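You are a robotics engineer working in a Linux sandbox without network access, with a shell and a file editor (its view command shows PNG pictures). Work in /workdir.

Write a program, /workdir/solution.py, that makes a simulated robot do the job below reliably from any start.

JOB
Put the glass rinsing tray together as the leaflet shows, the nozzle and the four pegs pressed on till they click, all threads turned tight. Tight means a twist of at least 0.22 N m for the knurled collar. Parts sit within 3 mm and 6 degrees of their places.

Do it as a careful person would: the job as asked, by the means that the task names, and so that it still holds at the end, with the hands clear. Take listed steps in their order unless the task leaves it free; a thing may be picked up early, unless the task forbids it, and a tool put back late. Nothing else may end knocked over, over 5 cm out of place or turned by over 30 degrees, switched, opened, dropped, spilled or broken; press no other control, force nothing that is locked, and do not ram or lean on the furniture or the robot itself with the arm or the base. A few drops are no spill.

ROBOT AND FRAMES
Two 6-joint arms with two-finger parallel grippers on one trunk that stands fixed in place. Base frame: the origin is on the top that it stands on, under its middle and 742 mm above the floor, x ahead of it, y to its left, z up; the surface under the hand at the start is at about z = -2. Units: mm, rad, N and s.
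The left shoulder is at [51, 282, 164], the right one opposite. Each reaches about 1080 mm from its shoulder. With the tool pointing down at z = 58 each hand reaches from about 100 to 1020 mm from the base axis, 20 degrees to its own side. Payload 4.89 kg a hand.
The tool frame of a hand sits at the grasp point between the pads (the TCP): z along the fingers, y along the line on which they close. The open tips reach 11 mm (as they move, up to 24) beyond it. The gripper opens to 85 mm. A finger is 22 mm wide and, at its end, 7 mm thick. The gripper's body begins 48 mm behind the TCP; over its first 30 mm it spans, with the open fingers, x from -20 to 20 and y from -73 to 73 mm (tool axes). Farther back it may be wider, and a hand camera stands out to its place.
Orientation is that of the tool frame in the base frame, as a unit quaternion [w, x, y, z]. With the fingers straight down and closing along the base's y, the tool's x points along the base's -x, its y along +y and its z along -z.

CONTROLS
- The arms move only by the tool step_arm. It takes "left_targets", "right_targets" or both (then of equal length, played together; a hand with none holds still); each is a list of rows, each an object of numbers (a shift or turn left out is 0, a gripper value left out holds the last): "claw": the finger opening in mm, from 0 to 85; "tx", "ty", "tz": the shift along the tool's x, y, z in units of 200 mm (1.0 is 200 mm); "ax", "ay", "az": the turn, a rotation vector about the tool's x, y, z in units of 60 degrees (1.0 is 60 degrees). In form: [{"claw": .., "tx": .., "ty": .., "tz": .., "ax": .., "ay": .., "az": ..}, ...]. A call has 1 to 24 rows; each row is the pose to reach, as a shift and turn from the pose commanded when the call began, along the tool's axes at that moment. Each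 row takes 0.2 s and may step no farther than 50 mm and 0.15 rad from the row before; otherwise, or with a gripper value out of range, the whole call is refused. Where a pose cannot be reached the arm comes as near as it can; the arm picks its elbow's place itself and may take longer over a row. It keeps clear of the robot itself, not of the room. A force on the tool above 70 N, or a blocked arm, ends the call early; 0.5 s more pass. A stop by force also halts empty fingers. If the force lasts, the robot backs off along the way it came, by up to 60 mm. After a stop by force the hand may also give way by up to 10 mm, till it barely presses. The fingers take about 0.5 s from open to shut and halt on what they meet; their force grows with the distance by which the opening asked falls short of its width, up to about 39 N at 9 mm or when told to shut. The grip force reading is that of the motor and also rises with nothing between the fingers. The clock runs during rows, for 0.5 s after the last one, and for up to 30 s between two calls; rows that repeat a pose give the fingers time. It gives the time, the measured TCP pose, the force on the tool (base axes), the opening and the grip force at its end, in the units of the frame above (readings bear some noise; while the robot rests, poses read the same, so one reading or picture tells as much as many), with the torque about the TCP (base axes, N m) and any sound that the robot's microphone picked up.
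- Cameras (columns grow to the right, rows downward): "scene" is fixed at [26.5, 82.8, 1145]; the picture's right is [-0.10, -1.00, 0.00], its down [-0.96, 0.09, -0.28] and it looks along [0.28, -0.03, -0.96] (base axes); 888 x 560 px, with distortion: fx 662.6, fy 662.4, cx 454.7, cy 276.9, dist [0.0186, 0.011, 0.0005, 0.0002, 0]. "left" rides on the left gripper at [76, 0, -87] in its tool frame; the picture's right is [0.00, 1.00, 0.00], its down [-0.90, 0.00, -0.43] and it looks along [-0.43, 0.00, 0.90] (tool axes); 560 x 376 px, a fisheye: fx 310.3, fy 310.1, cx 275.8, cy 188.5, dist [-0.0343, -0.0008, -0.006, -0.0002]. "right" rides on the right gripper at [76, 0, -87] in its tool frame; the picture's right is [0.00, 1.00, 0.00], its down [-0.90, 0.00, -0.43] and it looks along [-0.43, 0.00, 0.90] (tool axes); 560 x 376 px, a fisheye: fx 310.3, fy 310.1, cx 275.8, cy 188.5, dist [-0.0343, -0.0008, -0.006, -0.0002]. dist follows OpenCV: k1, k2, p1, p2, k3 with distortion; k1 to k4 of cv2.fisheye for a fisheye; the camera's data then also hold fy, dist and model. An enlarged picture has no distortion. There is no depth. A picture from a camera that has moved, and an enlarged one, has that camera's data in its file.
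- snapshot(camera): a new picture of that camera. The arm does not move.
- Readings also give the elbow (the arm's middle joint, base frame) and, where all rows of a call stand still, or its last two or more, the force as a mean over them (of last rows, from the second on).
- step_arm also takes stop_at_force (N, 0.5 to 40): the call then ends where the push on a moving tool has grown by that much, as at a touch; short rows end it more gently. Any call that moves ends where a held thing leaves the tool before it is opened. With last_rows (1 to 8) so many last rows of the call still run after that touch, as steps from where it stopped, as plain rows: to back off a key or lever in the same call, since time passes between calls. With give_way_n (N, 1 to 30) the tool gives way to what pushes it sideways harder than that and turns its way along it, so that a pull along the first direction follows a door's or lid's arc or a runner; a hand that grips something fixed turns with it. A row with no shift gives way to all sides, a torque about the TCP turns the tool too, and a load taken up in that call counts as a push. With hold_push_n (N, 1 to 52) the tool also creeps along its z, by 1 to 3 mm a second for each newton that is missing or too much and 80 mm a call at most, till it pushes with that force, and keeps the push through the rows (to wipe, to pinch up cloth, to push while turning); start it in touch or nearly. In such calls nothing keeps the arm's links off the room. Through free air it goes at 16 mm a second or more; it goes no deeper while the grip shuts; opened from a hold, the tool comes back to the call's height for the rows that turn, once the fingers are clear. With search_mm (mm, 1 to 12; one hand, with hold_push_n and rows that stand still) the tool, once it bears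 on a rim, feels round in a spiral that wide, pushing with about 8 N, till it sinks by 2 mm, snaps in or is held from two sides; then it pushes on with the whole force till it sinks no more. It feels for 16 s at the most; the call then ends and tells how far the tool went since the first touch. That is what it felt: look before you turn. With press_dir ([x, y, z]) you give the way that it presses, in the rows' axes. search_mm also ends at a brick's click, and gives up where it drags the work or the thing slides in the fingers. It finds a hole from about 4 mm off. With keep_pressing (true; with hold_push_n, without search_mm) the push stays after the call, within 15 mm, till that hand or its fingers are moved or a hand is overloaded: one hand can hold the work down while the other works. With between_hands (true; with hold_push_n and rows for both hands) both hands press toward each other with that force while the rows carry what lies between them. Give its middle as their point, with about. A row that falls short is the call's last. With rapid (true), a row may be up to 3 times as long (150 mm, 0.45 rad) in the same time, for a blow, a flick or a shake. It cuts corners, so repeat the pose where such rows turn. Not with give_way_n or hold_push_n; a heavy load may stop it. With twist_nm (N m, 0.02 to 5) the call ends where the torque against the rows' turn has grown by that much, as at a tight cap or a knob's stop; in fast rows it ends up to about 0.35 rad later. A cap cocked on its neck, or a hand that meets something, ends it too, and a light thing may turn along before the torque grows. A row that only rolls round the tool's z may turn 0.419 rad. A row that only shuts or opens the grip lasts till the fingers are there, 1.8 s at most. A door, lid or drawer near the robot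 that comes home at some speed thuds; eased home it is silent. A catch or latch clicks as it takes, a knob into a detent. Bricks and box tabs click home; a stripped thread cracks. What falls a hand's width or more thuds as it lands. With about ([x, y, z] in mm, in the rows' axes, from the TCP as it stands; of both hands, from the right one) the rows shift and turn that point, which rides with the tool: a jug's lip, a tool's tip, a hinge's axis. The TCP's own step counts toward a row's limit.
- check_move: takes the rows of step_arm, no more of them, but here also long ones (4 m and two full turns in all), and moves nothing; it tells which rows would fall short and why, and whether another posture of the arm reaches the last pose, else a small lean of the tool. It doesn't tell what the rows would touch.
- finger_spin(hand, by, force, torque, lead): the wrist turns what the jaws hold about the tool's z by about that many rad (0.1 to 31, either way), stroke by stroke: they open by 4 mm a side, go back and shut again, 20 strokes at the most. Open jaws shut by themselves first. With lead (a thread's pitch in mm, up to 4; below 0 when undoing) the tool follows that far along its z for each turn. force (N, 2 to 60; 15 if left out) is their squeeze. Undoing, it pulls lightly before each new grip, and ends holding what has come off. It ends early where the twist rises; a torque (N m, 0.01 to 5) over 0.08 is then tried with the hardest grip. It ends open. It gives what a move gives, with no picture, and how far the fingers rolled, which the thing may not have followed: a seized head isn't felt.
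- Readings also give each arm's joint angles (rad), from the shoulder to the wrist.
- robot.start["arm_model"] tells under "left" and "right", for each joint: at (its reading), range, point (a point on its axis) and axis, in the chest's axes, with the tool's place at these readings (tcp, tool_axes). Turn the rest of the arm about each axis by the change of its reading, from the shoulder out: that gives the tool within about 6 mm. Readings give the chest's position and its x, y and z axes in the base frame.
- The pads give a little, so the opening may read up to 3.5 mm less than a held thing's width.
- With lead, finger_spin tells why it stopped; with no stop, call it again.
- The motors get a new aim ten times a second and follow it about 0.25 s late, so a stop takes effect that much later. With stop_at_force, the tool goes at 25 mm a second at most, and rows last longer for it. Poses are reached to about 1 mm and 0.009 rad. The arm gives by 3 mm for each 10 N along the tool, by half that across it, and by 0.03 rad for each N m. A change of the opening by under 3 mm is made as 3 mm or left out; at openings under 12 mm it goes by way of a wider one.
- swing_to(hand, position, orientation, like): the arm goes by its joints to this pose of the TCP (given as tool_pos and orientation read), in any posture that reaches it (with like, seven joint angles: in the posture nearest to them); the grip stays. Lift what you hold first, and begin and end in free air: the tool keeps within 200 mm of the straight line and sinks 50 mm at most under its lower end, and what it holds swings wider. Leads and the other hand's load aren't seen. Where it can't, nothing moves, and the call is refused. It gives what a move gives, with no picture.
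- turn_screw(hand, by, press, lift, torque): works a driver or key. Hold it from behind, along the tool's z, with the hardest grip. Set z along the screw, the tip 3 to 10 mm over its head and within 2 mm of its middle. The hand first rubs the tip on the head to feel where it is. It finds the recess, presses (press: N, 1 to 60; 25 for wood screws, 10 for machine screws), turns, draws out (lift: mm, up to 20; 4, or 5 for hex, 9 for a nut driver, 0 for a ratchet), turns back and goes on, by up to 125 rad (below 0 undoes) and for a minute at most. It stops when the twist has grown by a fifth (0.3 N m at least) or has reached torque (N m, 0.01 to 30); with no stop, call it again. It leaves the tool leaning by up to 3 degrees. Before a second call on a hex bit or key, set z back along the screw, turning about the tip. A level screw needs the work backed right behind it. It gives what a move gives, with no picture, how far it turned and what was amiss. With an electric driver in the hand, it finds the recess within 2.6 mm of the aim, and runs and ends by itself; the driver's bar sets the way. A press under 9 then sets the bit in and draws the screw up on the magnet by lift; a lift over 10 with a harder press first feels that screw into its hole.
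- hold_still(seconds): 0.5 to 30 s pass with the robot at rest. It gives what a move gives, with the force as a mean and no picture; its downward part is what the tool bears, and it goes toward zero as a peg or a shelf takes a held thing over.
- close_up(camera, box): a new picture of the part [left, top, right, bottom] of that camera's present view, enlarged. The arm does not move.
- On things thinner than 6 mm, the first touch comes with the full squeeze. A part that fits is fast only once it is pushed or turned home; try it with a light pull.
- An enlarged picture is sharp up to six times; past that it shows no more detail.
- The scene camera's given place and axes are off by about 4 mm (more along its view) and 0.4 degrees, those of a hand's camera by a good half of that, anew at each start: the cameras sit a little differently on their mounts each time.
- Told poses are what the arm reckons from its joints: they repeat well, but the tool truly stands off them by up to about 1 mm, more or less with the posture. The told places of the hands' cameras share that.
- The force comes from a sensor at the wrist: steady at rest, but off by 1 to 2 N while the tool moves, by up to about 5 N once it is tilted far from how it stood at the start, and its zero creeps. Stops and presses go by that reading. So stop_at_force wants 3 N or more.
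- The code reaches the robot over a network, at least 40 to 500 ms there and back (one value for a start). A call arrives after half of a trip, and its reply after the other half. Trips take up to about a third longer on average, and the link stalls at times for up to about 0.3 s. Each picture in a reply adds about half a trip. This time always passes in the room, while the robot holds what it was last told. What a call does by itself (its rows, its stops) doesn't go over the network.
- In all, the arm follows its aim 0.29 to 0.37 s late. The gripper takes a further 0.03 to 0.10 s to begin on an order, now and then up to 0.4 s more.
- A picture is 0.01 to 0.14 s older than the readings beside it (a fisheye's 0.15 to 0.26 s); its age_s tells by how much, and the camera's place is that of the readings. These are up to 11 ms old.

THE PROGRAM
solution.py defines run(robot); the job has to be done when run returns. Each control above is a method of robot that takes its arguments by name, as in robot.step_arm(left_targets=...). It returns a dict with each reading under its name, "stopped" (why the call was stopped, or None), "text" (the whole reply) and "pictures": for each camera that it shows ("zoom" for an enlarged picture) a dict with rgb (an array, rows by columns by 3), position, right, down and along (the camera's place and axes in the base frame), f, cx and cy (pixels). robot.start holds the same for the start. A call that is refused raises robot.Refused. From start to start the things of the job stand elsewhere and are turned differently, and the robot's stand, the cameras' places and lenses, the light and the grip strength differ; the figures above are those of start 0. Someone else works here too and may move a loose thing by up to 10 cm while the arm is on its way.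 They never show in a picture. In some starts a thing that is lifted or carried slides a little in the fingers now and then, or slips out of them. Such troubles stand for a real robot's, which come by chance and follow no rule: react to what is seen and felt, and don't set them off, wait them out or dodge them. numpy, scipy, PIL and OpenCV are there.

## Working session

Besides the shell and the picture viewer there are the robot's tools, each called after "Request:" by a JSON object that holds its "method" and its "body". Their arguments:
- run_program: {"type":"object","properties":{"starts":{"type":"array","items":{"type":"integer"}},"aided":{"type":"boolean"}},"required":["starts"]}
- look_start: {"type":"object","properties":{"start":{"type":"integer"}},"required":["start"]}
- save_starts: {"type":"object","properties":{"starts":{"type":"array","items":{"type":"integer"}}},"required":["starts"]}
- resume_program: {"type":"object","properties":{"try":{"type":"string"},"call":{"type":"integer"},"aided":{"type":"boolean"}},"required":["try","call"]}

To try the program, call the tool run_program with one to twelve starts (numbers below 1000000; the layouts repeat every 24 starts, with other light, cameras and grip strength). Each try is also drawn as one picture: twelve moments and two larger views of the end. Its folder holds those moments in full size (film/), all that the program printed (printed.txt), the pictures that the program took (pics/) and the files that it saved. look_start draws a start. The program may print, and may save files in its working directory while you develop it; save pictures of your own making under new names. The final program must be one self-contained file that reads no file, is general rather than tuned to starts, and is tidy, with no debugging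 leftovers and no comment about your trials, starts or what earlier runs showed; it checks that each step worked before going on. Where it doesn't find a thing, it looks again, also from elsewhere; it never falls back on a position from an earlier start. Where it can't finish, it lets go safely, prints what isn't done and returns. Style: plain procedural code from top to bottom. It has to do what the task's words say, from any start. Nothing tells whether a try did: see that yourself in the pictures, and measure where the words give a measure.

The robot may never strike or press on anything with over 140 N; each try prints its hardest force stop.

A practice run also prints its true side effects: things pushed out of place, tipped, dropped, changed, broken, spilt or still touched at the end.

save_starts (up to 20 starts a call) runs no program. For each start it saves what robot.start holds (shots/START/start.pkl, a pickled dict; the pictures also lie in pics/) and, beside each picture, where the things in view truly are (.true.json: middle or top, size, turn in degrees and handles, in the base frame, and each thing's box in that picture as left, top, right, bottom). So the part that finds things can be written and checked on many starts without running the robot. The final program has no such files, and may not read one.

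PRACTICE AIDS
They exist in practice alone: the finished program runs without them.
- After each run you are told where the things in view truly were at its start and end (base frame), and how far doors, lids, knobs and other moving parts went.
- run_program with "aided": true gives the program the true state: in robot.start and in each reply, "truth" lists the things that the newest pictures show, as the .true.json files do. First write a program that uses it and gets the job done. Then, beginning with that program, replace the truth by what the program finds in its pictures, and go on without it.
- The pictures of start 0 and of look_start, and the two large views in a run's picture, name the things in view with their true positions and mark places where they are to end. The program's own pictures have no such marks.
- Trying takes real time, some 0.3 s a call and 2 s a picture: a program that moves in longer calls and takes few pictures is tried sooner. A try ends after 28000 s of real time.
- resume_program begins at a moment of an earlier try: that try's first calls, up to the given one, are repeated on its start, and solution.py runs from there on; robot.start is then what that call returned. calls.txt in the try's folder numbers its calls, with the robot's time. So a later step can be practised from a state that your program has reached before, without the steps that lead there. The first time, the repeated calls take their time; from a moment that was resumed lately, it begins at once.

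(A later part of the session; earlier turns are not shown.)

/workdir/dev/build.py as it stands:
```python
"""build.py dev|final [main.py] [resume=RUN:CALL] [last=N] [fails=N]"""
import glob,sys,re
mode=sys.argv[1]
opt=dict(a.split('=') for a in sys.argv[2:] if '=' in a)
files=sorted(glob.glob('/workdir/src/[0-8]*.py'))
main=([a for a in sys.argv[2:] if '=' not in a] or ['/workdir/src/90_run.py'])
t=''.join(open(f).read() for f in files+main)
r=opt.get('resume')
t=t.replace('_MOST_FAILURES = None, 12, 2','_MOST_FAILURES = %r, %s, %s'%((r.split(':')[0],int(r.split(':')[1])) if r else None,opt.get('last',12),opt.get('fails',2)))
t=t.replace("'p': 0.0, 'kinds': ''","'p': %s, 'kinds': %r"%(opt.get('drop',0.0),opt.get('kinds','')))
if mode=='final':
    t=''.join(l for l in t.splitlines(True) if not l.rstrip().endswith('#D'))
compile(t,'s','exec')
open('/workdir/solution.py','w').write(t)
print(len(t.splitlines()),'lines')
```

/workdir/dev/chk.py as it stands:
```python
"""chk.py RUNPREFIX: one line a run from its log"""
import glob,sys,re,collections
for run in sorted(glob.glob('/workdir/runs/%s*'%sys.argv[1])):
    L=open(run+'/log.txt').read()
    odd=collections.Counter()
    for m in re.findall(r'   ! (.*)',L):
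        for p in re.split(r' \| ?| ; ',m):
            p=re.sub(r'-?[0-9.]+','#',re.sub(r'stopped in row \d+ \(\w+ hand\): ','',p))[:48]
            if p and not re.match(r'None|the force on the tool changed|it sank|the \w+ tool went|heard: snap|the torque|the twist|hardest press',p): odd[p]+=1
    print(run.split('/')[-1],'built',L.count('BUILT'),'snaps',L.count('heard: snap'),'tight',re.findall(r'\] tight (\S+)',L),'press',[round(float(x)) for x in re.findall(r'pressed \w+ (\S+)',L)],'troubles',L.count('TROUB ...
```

```bash
ps aux | grep ex_test | head; cat /tmp/bash_jobs.1000/2856fde370a1/stderr | tail; cat /tmp/ex_old.txt | sed 's/nozzle //'; cat /tmp/ex_new.txt| sed 's/nozzle //'
```

```text
agent    12696  0.0  0.0   4320  2664 ?        S    08:08   0:00 grep ex_test
021_53 v107 good 0.72F d0.3 a1 t89 | bad 0.46F d6.0 a89 t89 7s
021_53 v111 good 0.73F d0.5 a1 t89 | bad 0.43F d8.2 a91 t89 8s
021_53 v118 good 0.92F d1.1 a0 t0 | bad 0.72F d1.7 a180 t0 7s
021_61 v153 good 0.92F d0.7 a0 t0 | bad 0.67F d0.7 a180 t0 7s
021_71 v111 good 0.92F d1.1 a0 t0 | bad 0.62F d1.1 a180 t0 7s
022_51 v116 good 0.91F d0.8 a0 t0 | bad 0.53F d0.9 a180 t0 7s
022_73 v89 good 0.92F d0.5 a0 t0 | bad 0.69F d0.4 a180 t0 7s
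024_78 v94 good 0.93F d0.5 a0 t0 | bad 0.61F d0.5 a180 t0 7s
024_94 v75 good 0.69F d0.9 a1 t89 | bad 0.37F d3.0 a89 t89 7s
024_94 v82 good 0.74F d0.5 a1 t89 | bad 0.40F d8.0 a91 t89 7s
026_109 v74 good 0.89F d0.6 a0 t0 | bad 0.69F d0.6 a180 t0 6s
026_118 v75 good 0.80F d1.9 a0 t90 | bad 0.36F d6.1 a90 t90 7s
026_118 v82 good 0.93F d0.3 a0 t0 | bad 0.72F d0.8 a180 t0 7s
027_101 v91 good 0.91F d0.8 a0 t0 | bad 0.64F d1.0 a180 t0 8s
027_111 v84 good -0.08T d1.2 a1 t180 | bad 0.41T d33.5 a95 t180 76s
027_111 v88 good 0.47T d1.1 a1 t180 | bad 0.47T d1.2 a179 t180 74s
027_111 v92 good 0.62T d0.9 a0 t180 | bad 0.43T d2.4 a179 t180 66s
027_111 v96 good -0.08T d2.3 a0 t180 | bad 0.45T d21.6 a86 t180 33s
027_111 v100 good - | bad 0.34T d40.2 a96 t180 61s
027_111 v104 good - | bad 0.49T d9.2 a89 t180 79s
027_111 v108 good 0.02T d1.3 a5 t180 | bad 0.41T d10.5 a92 t180 56s
027_111 v112 good - | bad 0.27T d25.3 a83 t180 31s
027_111 v116 good -0.08T d3.1 a9 t180 | bad 0.50T d37.4 a91 t180 46s
027_111 v141 good - | bad 0.64T d14.6 a90 t180 53s
027_111 v145 good -0.08T d2.3 a1 t180 | bad 0.24T d8.9 a77 t180 40s
027_111 v150 good - | bad 0.40T d36.2 a94 t180 27s
027_111 v175 good -0.08T d2.2 a9 t180 | bad 0.41T d36.9 a102 t180 56s
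027_111 v178 good 0.30T d0.9 a1 t180 | bad 0.42T d36.5 a99 t180 73s
027_111 v181 good 0.40T d1.0 a3 t180 | bad 0.50T d37.7 a94 t180 55s
027_111 v185 good - | bad 0.51T d10.4 a89 t180 77s
027_111 v189 good -0.08T d2.7 a6 t180 | bad 0.28T d50.3 a176 t180 58s
027_111 v193 good 0.67T d1.8 a1 t180 | bad 0.53T d3.8 a180 t180 71s
027_114 v84 good 0.64F d0.3 a0 t180 | bad 0.65F d0.8 a180 t180 7s
027_114 v97 good 0.32T d0.8 a4 t0 | bad 0.50T d40.9 a91 t0 34s
027_114 v101 good -0.08T d0.5 a1 t0 | bad 0.18T d46.6 a104 t0 31s
027_114 v105 good 0.05T d2.6 a7 t0 | bad 0.23T d37.0 a77 t0 40s
027_114 v130 good 0.56T d0.4 a1 t0 | bad 0.41T d3.9 a179 t0 37s
027_114 v134 good 0.60T d0.5 a1 t0 | bad 0.52T d38.4 a86 t0 39s
027_114 v138 good 0.46T d0.3 a1 t0 | bad 0.38T d7.6 a89 t0 39s
027_114 v142 good 0.44T d0.3 a1 t0 | bad 0.45T d38.6 a84 t0 31s
027_114 v146 good 0.17T d1.2 a1 t0 | bad 0.26T d49.3 a98 t0 34s
027_114 v171 good -0.08T d1.9 a1 t0 | bad 0.39T d2.4 a176 t0 44s
027_114 v175 good 0.57T d0.3 a1 t0 | bad 0.41T d3.8 a179 t0 34s
027_114 v179 good 0.58T d0.3 a1 t0 | bad 0.43T d3.6 a176 t0 37s
027_116 v75 good 0.90F d0.6 a0 t0 | bad 0.68F d0.7 a180 t0 9s
027_98 v75 good 0.70F d0.9 a0 t90 | bad 0.46F d3.5 a0 t90 7s
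027_98 v82 good 0.78F d0.9 a0 t90 | bad 0.41F d2.7 a90 t90 7s
027_98 v89 good 0.89F d1.0 a0 t0 | bad 0.61F d0.8 a180 t0 7s
027_98 v96 good 0.91F d0.6 a0 t0 | bad 0.71F d0.8 a180 t0 7s
021_53 v107 good 0.72F d0.3 a1 t89 | bad 0.46F d6.0 a89 t89 8s
021_53 v111 good 0.71F d0.5 a1 t89 | bad 0.38F d8.1 a91 t89 8s
021_53 v118 good 0.92F d1.1 a0 t0 | bad 0.52F d1.2 a180 t0 8s
021_61 v153 good 0.94F d0.7 a0 t0 | bad 0.47F d2.2 a180 t0 9s
021_71 v111 good 0.91F d1.1 a0 t0 | bad 0.50F d1.1 a180 t0 8s
022_51 v116 good 0.92F d0.8 a0 t0 | bad 0.43F d2.0 a90 t0 8s
022_73 v89 good 0.92F d0.5 a0 t0 | bad 0.48F d2.6 a180 t0 7s
024_78 v94 good 0.92F d0.4 a0 t0 | bad 0.46F d0.7 a180 t0 7s
024_94 v75 good 0.69F d0.9 a1 t89 | bad 0.37F d3.0 a89 t89 7s
024_94 v82 good 0.77F d0.4 a1 t89 | bad 0.35F d7.5 a91 t89 7s
026_109 v74 good 0.90F d0.6 a0 t0 | bad 0.50F d0.6 a180 t0 7s
026_118 v75 good 0.74F d2.0 a0 t90 | bad 0.35F d6.1 a90 t90 7s
026_118 v82 good 0.94F d0.3 a0 t0 | bad 0.53F d0.7 a180 t0 8s
027_101 v91 good 0.91F d0.8 a0 t0 | bad 0.50F d0.9 a180 t0 8s
027_111 v84 good -0.08T d0.9 a1 t180 | bad 0.50T d36.7 a87 t180 84s
027_111 v88 good 0.47T d1.0 a1 t180 | bad 0.42T d1.5 a179 t180 77s
027_111 v92 good 0.53T d1.5 a2 t180 | bad 0.49T d23.9 a75 t180 69s
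027_111 v96 good -0.08T d2.3 a0 t180 | bad 0.45T d17.2 a87 t180 38s
027_111 v100 good - | bad 0.36T d43.0 a102 t180 66s
027_111 v104 good - | bad 0.52T d26.9 a95 t180 89s
027_111 v108 good 0.02T d2.1 a7 t180 | bad 0.37T d39.4 a94 t180 64s
027_111 v112 good - | bad 0.26T d11.7 a169 t180 35s
027_111 v116 good - | bad 0.44T d37.8 a90 t180 52s
027_111 v141 good - | bad 0.65T d10.1 a92 t180 62s
027_111 v145 good -0.08T d3.1 a1 t180 | bad 0.30T d41.5 a86 t180 58s
027_111 v150 good - | bad 0.36T d37.0 a89 t180 31s
027_111 v175 good -0.08T d1.3 a3 t180 | bad 0.38T d36.8 a102 t180 53s
027_111 v178 good 0.40T d1.9 a5 t180 | bad 0.40T d36.5 a80 t180 71s
027_111 v181 good 0.36T d2.8 a6 t180 | bad 0.45T d37.4 a92 t180 58s
027_111 v185 good - | bad 0.57T d10.4 a89 t180 74s
027_111 v189 good -0.08T d1.4 a2 t180 | bad 0.28T d27.2 a105 t180 54s
027_111 v193 good 0.57T d0.7 a2 t180 | bad 0.50T d2.4 a178 t180 66s
027_114 v84 good 0.74F d0.4 a0 t180 | bad 0.64F d0.9 a180 t180 7s
027_114 v97 good 0.06T d3.0 a2 t0 | bad 0.50T d21.9 a92 t0 38s
027_114 v101 good 0.08T d1.3 a3 t0 | bad 0.20T d52.4 a87 t0 35s
027_114 v105 good -0.02T d1.4 a4 t0 | bad 0.32T d34.5 a79 t0 39s
027_114 v130 good 0.52T d0.4 a0 t0 | bad 0.35T d4.1 a179 t0 40s
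027_114 v134 good 0.58T d0.9 a1 t0 | bad 0.51T d37.1 a85 t0 43s
027_114 v138 good 0.30T d3.3 a1 t0 | bad 0.34T d3.0 a91 t0 41s
027_114 v142 good 0.42T d0.4 a1 t0 | bad 0.46T d39.6 a83 t0 36s
027_114 v146 good -0.08T d0.4 a1 t0 | bad 0.17T d10.9 a68 t0 35s
027_114 v171 good -0.08T d0.5 a0 t0 | bad 0.39T d3.0 a177 t0 53s
027_114 v175 good 0.55T d0.3 a0 t0 | bad 0.35T d2.9 a178 t0 40s
027_114 v179 good 0.56T d0.3 a0 t0 | bad 0.53T d4.6 a1 t0 41s
027_116 v75 good 0.91F d0.5 a0 t0 | bad 0.44F d2.8 a180 t0 9s
027_98 v75 good 0.71F d0.9 a0 t90 | bad 0.44F d7.0 a0 t90 7s
027_98 v82 good 0.81F d1.0 a0 t90 | bad 0.38F d4.5 a90 t90 8s
027_98 v89 good 0.88F d1.0 a0 t0 | bad 0.45F d2.9 a180 t0 8s
027_98 v96 good 0.92F d0.6 a0 t0 | bad 0.51F d0.8 a180 t0 8s
```

```bash
cd /workdir; grep -n "TROUBLE\|TEST" runs/027_start111/log.txt | head -4 | cut -c1-200; ls runs/027_start111/*.pkl runs/027_start114/*.pkl | tr '\n' ' '; python3 dev/build.py dev resume=027_start114:497 last=6 fails=8; python3 dev/lint.py | grep -v "^unused global\|shadows"
```

```text
114:[160 v46 186s] TROUBLE strainer the strainer is no longer where it was
352:[404 v80 645s] TEST DROP nozzle [289.65, 140.27, 107.81] ax[0.004, 0.004, 1.0] yaw89.9
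353:[404 v80 645s] TROUBLE nozzle the arm stopped on its way: None
384:[440 v88 886s] TROUBLE nozzle no hand can bring the nozzle
runs/027_start111/job_115.pkl runs/027_start111/job_147.pkl runs/027_start111/job_160.pkl runs/027_start111/job_215.pkl runs/027_start111/job_258.pkl runs/027_start111/job_347.pkl runs/027_start111/job_354.pkl runs/027_start111/job_385.pkl runs/027_start111/job_404.pkl runs/027_start111/job_440.pkl runs/027_start111/job_458.pkl runs/027_start111/job_510.pkl runs/027_start111/job_641.pkl runs/027_start111/job_787.pkl runs/027_start111/job_804.pkl runs/027_start111/job_839.pkl runs/027_start111/views.pkl runs/027_start114/job_117.pkl runs/027_start114/job_149.pkl runs/027_start114/job_179.pkl runs/027_start114/job_192.pkl runs/027_start114/job_265.pkl runs/027_start114/job_358.pkl runs/027_start114/job_366.pkl runs/027_start114/job_399.pkl runs/027_start114/job_417.pkl runs/027_start114/job_489.pkl runs/027_start114/job_497.pkl runs/027_start114/job_634.pkl runs/027_start114/job_649.pkl runs/027_start114/job_783.pkl runs/027_start114/job_800.pkl runs/027_start114/job_818.pkl runs/027_start114/views.pkl 1805 lines
unused local log_call job
unused local load_job glob
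lines 1805 over 130 [6, 11, 16, 18, 24, 26, 60, 913, 918, 1084, 1108, 1390]
```

Request:
{"method": "resume_program", "body": {"try": "027_start114", "call": 497, "aided": true}}

```text
start 114: the program ran to its end; ended at 1566 s after 315 calls; force stops 0; side effects: none; picture: runs/028_start114/film.png
truly, at the start (base frame, mm): rinser pan middle [258.0, 149.0, 26.0], turned 78.0 degrees; drain strainer middle [426.0, 281.0, 9.0], turned 124.0 degrees; valve stem middle [397.0, -227.0, 41.0], turned -112.0 degrees; red seal middle [581.0, -106.0, 3.0], turned -148.0 degrees; black rinser star middle [176.0, -153.0, 5.0], turned -175.0 degrees; drip grid middle [493.0, 522.0, 21.0], turned -174.0 degrees; drip grid middle [270.0, 582.0, 21.0], turned 80.0 degrees; knurled collar middle [450.0, -26.0, 11.0], turned -180.0 degrees; spray nozzle middle [362.0, 394.0, 9.0], turned 74.0 degrees; blue glass peg middle [498.0, -271.0, 8.0], turned 176.0 degrees; blue glass peg middle [349.0, -143.0, 8.0], turned 167.0 degrees; blue glass peg middle [428.0, -145.0, 8.0], turned -105.0 degrees; blue glass peg middle [233.0, -254.0, 8.0], turned -104.0 degrees; leaflet middle [585.0, 188.0, 131.0], turned -85.0 degrees; stem holder middle [397.0, -227.0, 9.0], turned -112.0 degrees
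truly, at the end (base frame, mm): rinser pan middle [257.0, 148.0, 26.0], turned 78.0 degrees; drain strainer middle [254.0, 133.0, 21.0], turned 98.0 degrees; valve stem middle [276.0, 242.0, 47.0], turned -66.0 degrees; red seal middle [276.0, 242.0, 37.0], turned -121.0 degrees; black rinser star middle [276.0, 241.0, 64.0], turned 74.0 degrees; drip grid middle [493.0, 522.0, 21.0], turned -174.0 degrees; drip grid middle [270.0, 582.0, 21.0], turned 80.0 degrees; knurled collar middle [276.0, 242.0, 34.0], turned 138.0 degrees; spray nozzle middle [276.0, 241.0, 82.0], turned -13.0 degrees; blue glass peg middle [498.0, -271.0, 8.0], turned 176.0 degrees; blue glass peg middle [349.0, -143.0, 8.0], turned 167.0 degrees; blue glass peg middle [428.0, -145.0, 8.0], turned -105.0 degrees; blue glass peg middle [233.0, -254.0, 8.0], turned -104.0 degrees
At the nozzle: no hand can bring the nozzle
At the nozzle: no hand can bring the nozzle
At the nozzle: no hand can bring the nozzle
The tray is put together.
```

```bash
cd /workdir; grep -v "   \.\|   !" runs/028_start114/log.txt | cut -c1-210; python3 dev/chk.py 028
```

```text
[513 v4 828s] examined nozzle [236.53, 251.1, 29.16] 3 [((0, True), np.float64(0.69)), ((90, True), np.float64(0.37)), ((120, True), np.float64(0.35)), ((60, True), np.float64(0.33))]
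[513 v4 828s] found nozzle [237.2, 254.09, 9.86] ax[-0.002, 0.002, 1.0] yaw-175.0 0.69 True ERR [0.2, 0.1, -0.6] tilt 0 yaw 81.0
[513 v4 828s] plan nozzle inf
[513 v4 831s] plan nozzle inf
[513 v4 831s] plan nozzle inf
[513 v4 833s] plan nozzle inf
[513 v4 833s] TROUBLE nozzle no hand can bring the nozzle
[513 v4 833s] ===== trouble
[530 v8 917s] examined nozzle [247.78, 247.46, 59.12] 3 [((90, True), np.float64(0.46)), ((150, True), np.float64(0.11)), ((30, True), np.float64(0.11)), ((60, True), np.float64(0.07))]
[543 v11 949s] examined nozzle [336.77, 88.56, 27.34] 3 []
[560 v15 1015s] examined nozzle [237.97, 246.35, 63.04] 3 [((0, True), np.float64(0.52)), ((90, True), np.float64(0.35)), ((180, True), np.float64(0.3)), ((60, True), np.float64(0.22))]
[560 v15 1015s] found nozzle [237.03, 254.23, 10.46] ax[-0.004, -0.001, 1.0] yaw64.7 0.52 True ERR [-0.0, 0.2, -0.0] tilt 0 yaw 81.0
[560 v15 1015s] plan nozzle inf
[560 v15 1018s] plan nozzle inf
[560 v15 1018s] plan nozzle inf
[560 v15 1021s] plan nozzle inf
[560 v15 1021s] TROUBLE nozzle no hand can bring the nozzle
[560 v15 1021s] ===== trouble
[577 v19 1098s] examined nozzle [247.41, 247.36, 61.46] 3 [((90, True), np.float64(0.45)), ((0, True), np.float64(-0.08)), ((180, True), np.float64(-0.08))]
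[591 v22 1133s] examined nozzle [336.46, 82.2, 12.0] 3 []
[610 v26 1167s] examined nozzle [339.89, 78.55, 36.93] 3 []
[621 v29 1217s] examined nozzle [258.82, 236.83, 89.06] 3 [((90, True), np.float64(0.61)), ((30, True), np.float64(0.12)), ((60, True), np.float64(0.12)), ((180, True), np.float64(0.1))]
[621 v29 1217s] found nozzle [231.09, 262.01, 39.1] ax[0.865, -0.503, 0.007] yaw-8.4 0.61 True ERR [3.2, 2.7, 18.2] tilt 0 yaw 81.0
[621 v29 1217s] plan nozzle inf
[621 v29 1220s] plan nozzle inf
[621 v29 1221s] plan nozzle inf
[621 v29 1221s] plan nozzle inf
[621 v29 1224s] plan nozzle inf
[621 v29 1226s] plan nozzle inf
[621 v29 1226s] TROUBLE nozzle no hand can bring the nozzle
[621 v29 1226s] ===== trouble
[621 v29 1227s] plan star 4.73 left [-0.6, -0.25, 0.9, 0.65, 1.57, 0.0] [-1.52, 0.88, 34.61] ax[-0.224, 0.129, -0.966] yaw150.0 24 42.0
[625 v30 1245s] confirm pan [256.53, 147.69, -1.15] ax[0.0, 0.0, 1.0] yaw78.6 0.83 moved [0.11, 0.02, -0.39] ERR [-0.5, -0.3, 0.4] tilt 0 yaw 78.0
[628 v31 1247s] confirm star [274.99, 242.15, 57.35] ax[0.0, 0.0, 1.0] yaw22.8 0.85 moved [-0.48, 0.34, 0.0] ERR [-1.0, -0.9, 0.4] tilt 1 yaw -158.0
[632 v32 1252s] confirm star [275.25, 242.32, 57.35] ax[0.0, 0.0, 1.0] yaw21.8 0.73 moved [0.26, 0.18, 0.0] ERR [-0.7, -0.7, 0.4] tilt 1 yaw -158.0
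[659 v36 1288s] examined star [430.16, 119.45, 5.26] 3 [((0, False), np.float64(0.92))]
[659 v36 1288s] found star [430.22, 120.22, -1.74] ax[0.0, 0.0, 1.0] yaw0.2 0.92 False ERR [-0.8, 0.2, 0.3] tilt 0 yaw -180.0
[680 v41 1371s] examined nozzle [237.32, 256.53, 21.84] 3 [((0, True), np.float64(0.85)), ((180, True), np.float64(0.48)), ((90, True), np.float64(0.31)), ((120, True), np.float64(0.24))]
[680 v41 1371s] found nozzle [237.0, 254.28, 10.84] ax[-0.0, -0.002, 1.0] yaw150.6 0.85 True ERR [0.0, 0.3, 0.3] tilt 0 yaw 81.0
[680 v41 1371s] plan nozzle inf
[680 v41 1374s] plan nozzle 5.59 right [0.0, -0.25, 0.9, 0.65, 1.57, 0.0] [0.0, 0.0, 26.89] ax[0.0, 0.0, -1.0] yaw180.0 18 36.0
[687 v42 1398s] confirm pan [256.25, 147.94, -1.47] ax[0.0, 0.0, 1.0] yaw78.4 0.79 moved [-0.28, 0.24, -0.33] ERR [-0.7, -0.1, 0.0] tilt 0 yaw 78.0
[690 v43 1400s] confirm nozzle [236.79, 254.44, 10.84] ax[-0.0, -0.002, 1.0] yaw150.6 0.93 moved [-0.21, 0.16, 0.0] ERR [-0.2, 0.4, 0.3] tilt 0 yaw 81.0
[694 v44 1404s] confirm nozzle [237.28, 254.17, 10.84] ax[-0.0, -0.002, 1.0] yaw150.6 0.89 moved [0.49, -0.27, 0.0] ERR [0.3, 0.1, 0.3] tilt 0 yaw 81.0
[724 v48 1461s] examined nozzle [430.72, -39.87, 8.76] 3 [((0, False), np.float64(0.9)), ((180, False), np.float64(0.41)), ((90, False), np.float64(0.4))]
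[724 v48 1461s] found nozzle [430.67, -39.86, -1.74] ax[0.0, 0.0, 1.0] yaw126.9 0.9 False ERR [-0.3, 0.1, -0.2] tilt 0 yaw -40.0
[724 v48 1461s] plan star 4.47 left [-0.6, -0.25, 0.9, 0.65, 1.57, 0.0] [0.0, 0.0, 32.43] ax[0.0, 0.0, -1.0] yaw-90.0 24 42.0
[729 v49 1471s] confirm pan [256.66, 147.56, -1.25] ax[0.0, 0.0, 1.0] yaw78.5 0.8 moved [0.41, -0.38, 0.22] ERR [-0.3, -0.4, 0.2] tilt 0 yaw 78.0
[732 v50 1474s] confirm star [430.33, 120.24, -1.74] ax[0.0, 0.0, 1.0] yaw0.2 0.96 moved [0.11, 0.02, 0.0] ERR [-0.7, 0.2, 0.3] tilt 0 yaw -180.0
[736 v51 1477s] confirm star [430.39, 120.05, -1.74] ax[0.0, 0.0, 1.0] yaw0.4 0.91 moved [0.06, -0.19, 0.0] ERR [-0.6, 0.0, 0.3] tilt 0 yaw -180.0
[744 v52 1490s] confirm pan [256.58, 147.68, -1.27] ax[0.0, 0.0, 1.0] yaw78.4 0.74 moved [-0.09, 0.12, -0.02] ERR [-0.4, -0.3, 0.2] tilt 0 yaw 78.0
[746 v53 1492s] held star [275.54, 241.63, 108.56] ax[0.003, -0.004, 1.0] yaw-101.4 0.71 ERR [-0.4, -0.4, 0.6] tilt 0 yaw 75.0
[748 v53 1498s] lowered star [96.08, 0.63, 58.83]
[754 v54 1504s] confirm pan [256.54, 147.84, -1.47] ax[0.0, 0.0, 1.0] yaw78.6 0.84 moved [-0.03, 0.16, -0.2] ERR [-0.5, -0.2, 0.0] tilt 0 yaw 78.0
[756 v55 1505s] confirm star [275.32, 242.16, 57.03] ax[0.0, 0.0, 1.0] yaw-104.2 0.8 moved [-0.24, 0.23, 0.0] ERR [-0.7, 0.2, 0.0] tilt 0 yaw 75.0
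[756 v55 1505s] BUILT star [275.56, 241.93, 57.03] ax[0.0, 0.0, 1.0] yaw78.6 ERR [-0.4, -0.1, 0.0] tilt 0 yaw 75.0
[756 v55 1505s] ===== built star
[756 v55 1505s] plan nozzle 3.32 left [-0.6, -0.25, 0.9, 0.65, 1.57, 0.0] [0.0, 0.0, 26.89] ax[0.0, 0.0, -1.0] yaw15.0 18 36.0
[760 v56 1508s] confirm pan [256.27, 147.83, -1.21] ax[0.0, 0.0, 1.0] yaw78.7 0.83 moved [-0.27, -0.01, 0.26] ERR [-0.7, -0.2, 0.3] tilt 0 yaw 78.0
[763 v57 1511s] confirm nozzle [430.71, -40.28, -1.74] ax[0.0, 0.0, 1.0] yaw126.9 0.88 moved [0.04, -0.42, 0.0] ERR [-0.3, -0.3, -0.2] tilt 0 yaw -40.0
[767 v58 1514s] confirm nozzle [430.71, -40.26, -1.74] ax[0.0, 0.0, 1.0] yaw126.9 0.85 moved [-0.0, 0.01, 0.0] ERR [-0.3, -0.3, -0.2] tilt 0 yaw -40.0
[774 v59 1528s] confirm pan [256.36, 147.71, -1.28] ax[0.0, 0.0, 1.0] yaw78.7 0.76 moved [0.09, -0.12, -0.08] ERR [-0.6, -0.3, 0.2] tilt 0 yaw 78.0
[776 v60 1531s] held nozzle [275.16, 242.27, 107.16] ax[-0.002, 0.005, 1.0] yaw153.8 0.76 ERR [0.1, -0.7, 0.7] tilt 0 yaw -13.0
[778 v60 1538s] lowered nozzle [95.22, -0.77, 80.24]
[784 v61 1544s] confirm pan [256.38, 147.47, -1.56] ax[0.0, 0.0, 1.0] yaw78.6 0.75 moved [0.01, -0.24, -0.28] ERR [-0.6, -0.5, -0.1] tilt 0 yaw 78.0
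[796 v61 1563s] pressed nozzle 26.0 [0.42, 0.21, -0.28] True [0.0, 0.0, 0.0]
[801 v62 1569s] confirm pan [256.7, 147.24, -1.66] ax[0.0, 0.0, 1.0] yaw78.7 0.74 moved [0.33, -0.23, -0.1] ERR [-0.3, -0.8, -0.2] tilt 0 yaw 78.0
[810 v62 1581s] BUILT nozzle [275.5, 241.38, 71.04] ax[0.0, 0.0, 1.0] yaw78.7 ERR [-0.5, 0.4, -0.5] tilt 1 yaw -13.0
[810 v62 1581s] ===== built nozzle
028_start114 built 2 snaps 1 tight [] press [26] troubles 3 drops 0 {}
```

```bash
cd /workdir; python3 dev/build.py dev fails=8; cat dev/chk.py
```

```text
1805 lines
"""chk.py RUNPREFIX: one line a run from its log"""
import glob,sys,re,collections
for run in sorted(glob.glob('/workdir/runs/%s*'%sys.argv[1])):
    L=open(run+'/log.txt').read()
    odd=collections.Counter()
    for m in re.findall(r'   ! (.*)',L):
        for p in re.split(r' \| ?| ; ',m):
            p=re.sub(r'-?[0-9.]+','#',re.sub(r'stopped in row \d+ \(\w+ hand\): ','',p))[:48]
            if p and not re.match(r'None|the force on the tool changed|it sank|the \w+ tool went|heard: snap|the torque|the twist|hardest press',p): odd[p]+=1
    print(run.split('/')[-1],'built',L.count('BUILT'),'snaps',L.count('heard: snap'),'tight',re.findall(r'\] tight (\S+)',L),'press',[round(float(x)) for x in re.findall(r'pressed \w+ (\S+)',L)],'troubles',L.count('TROUBLE'),'drops',L.count('TEST DROP'),dict(odd))
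```

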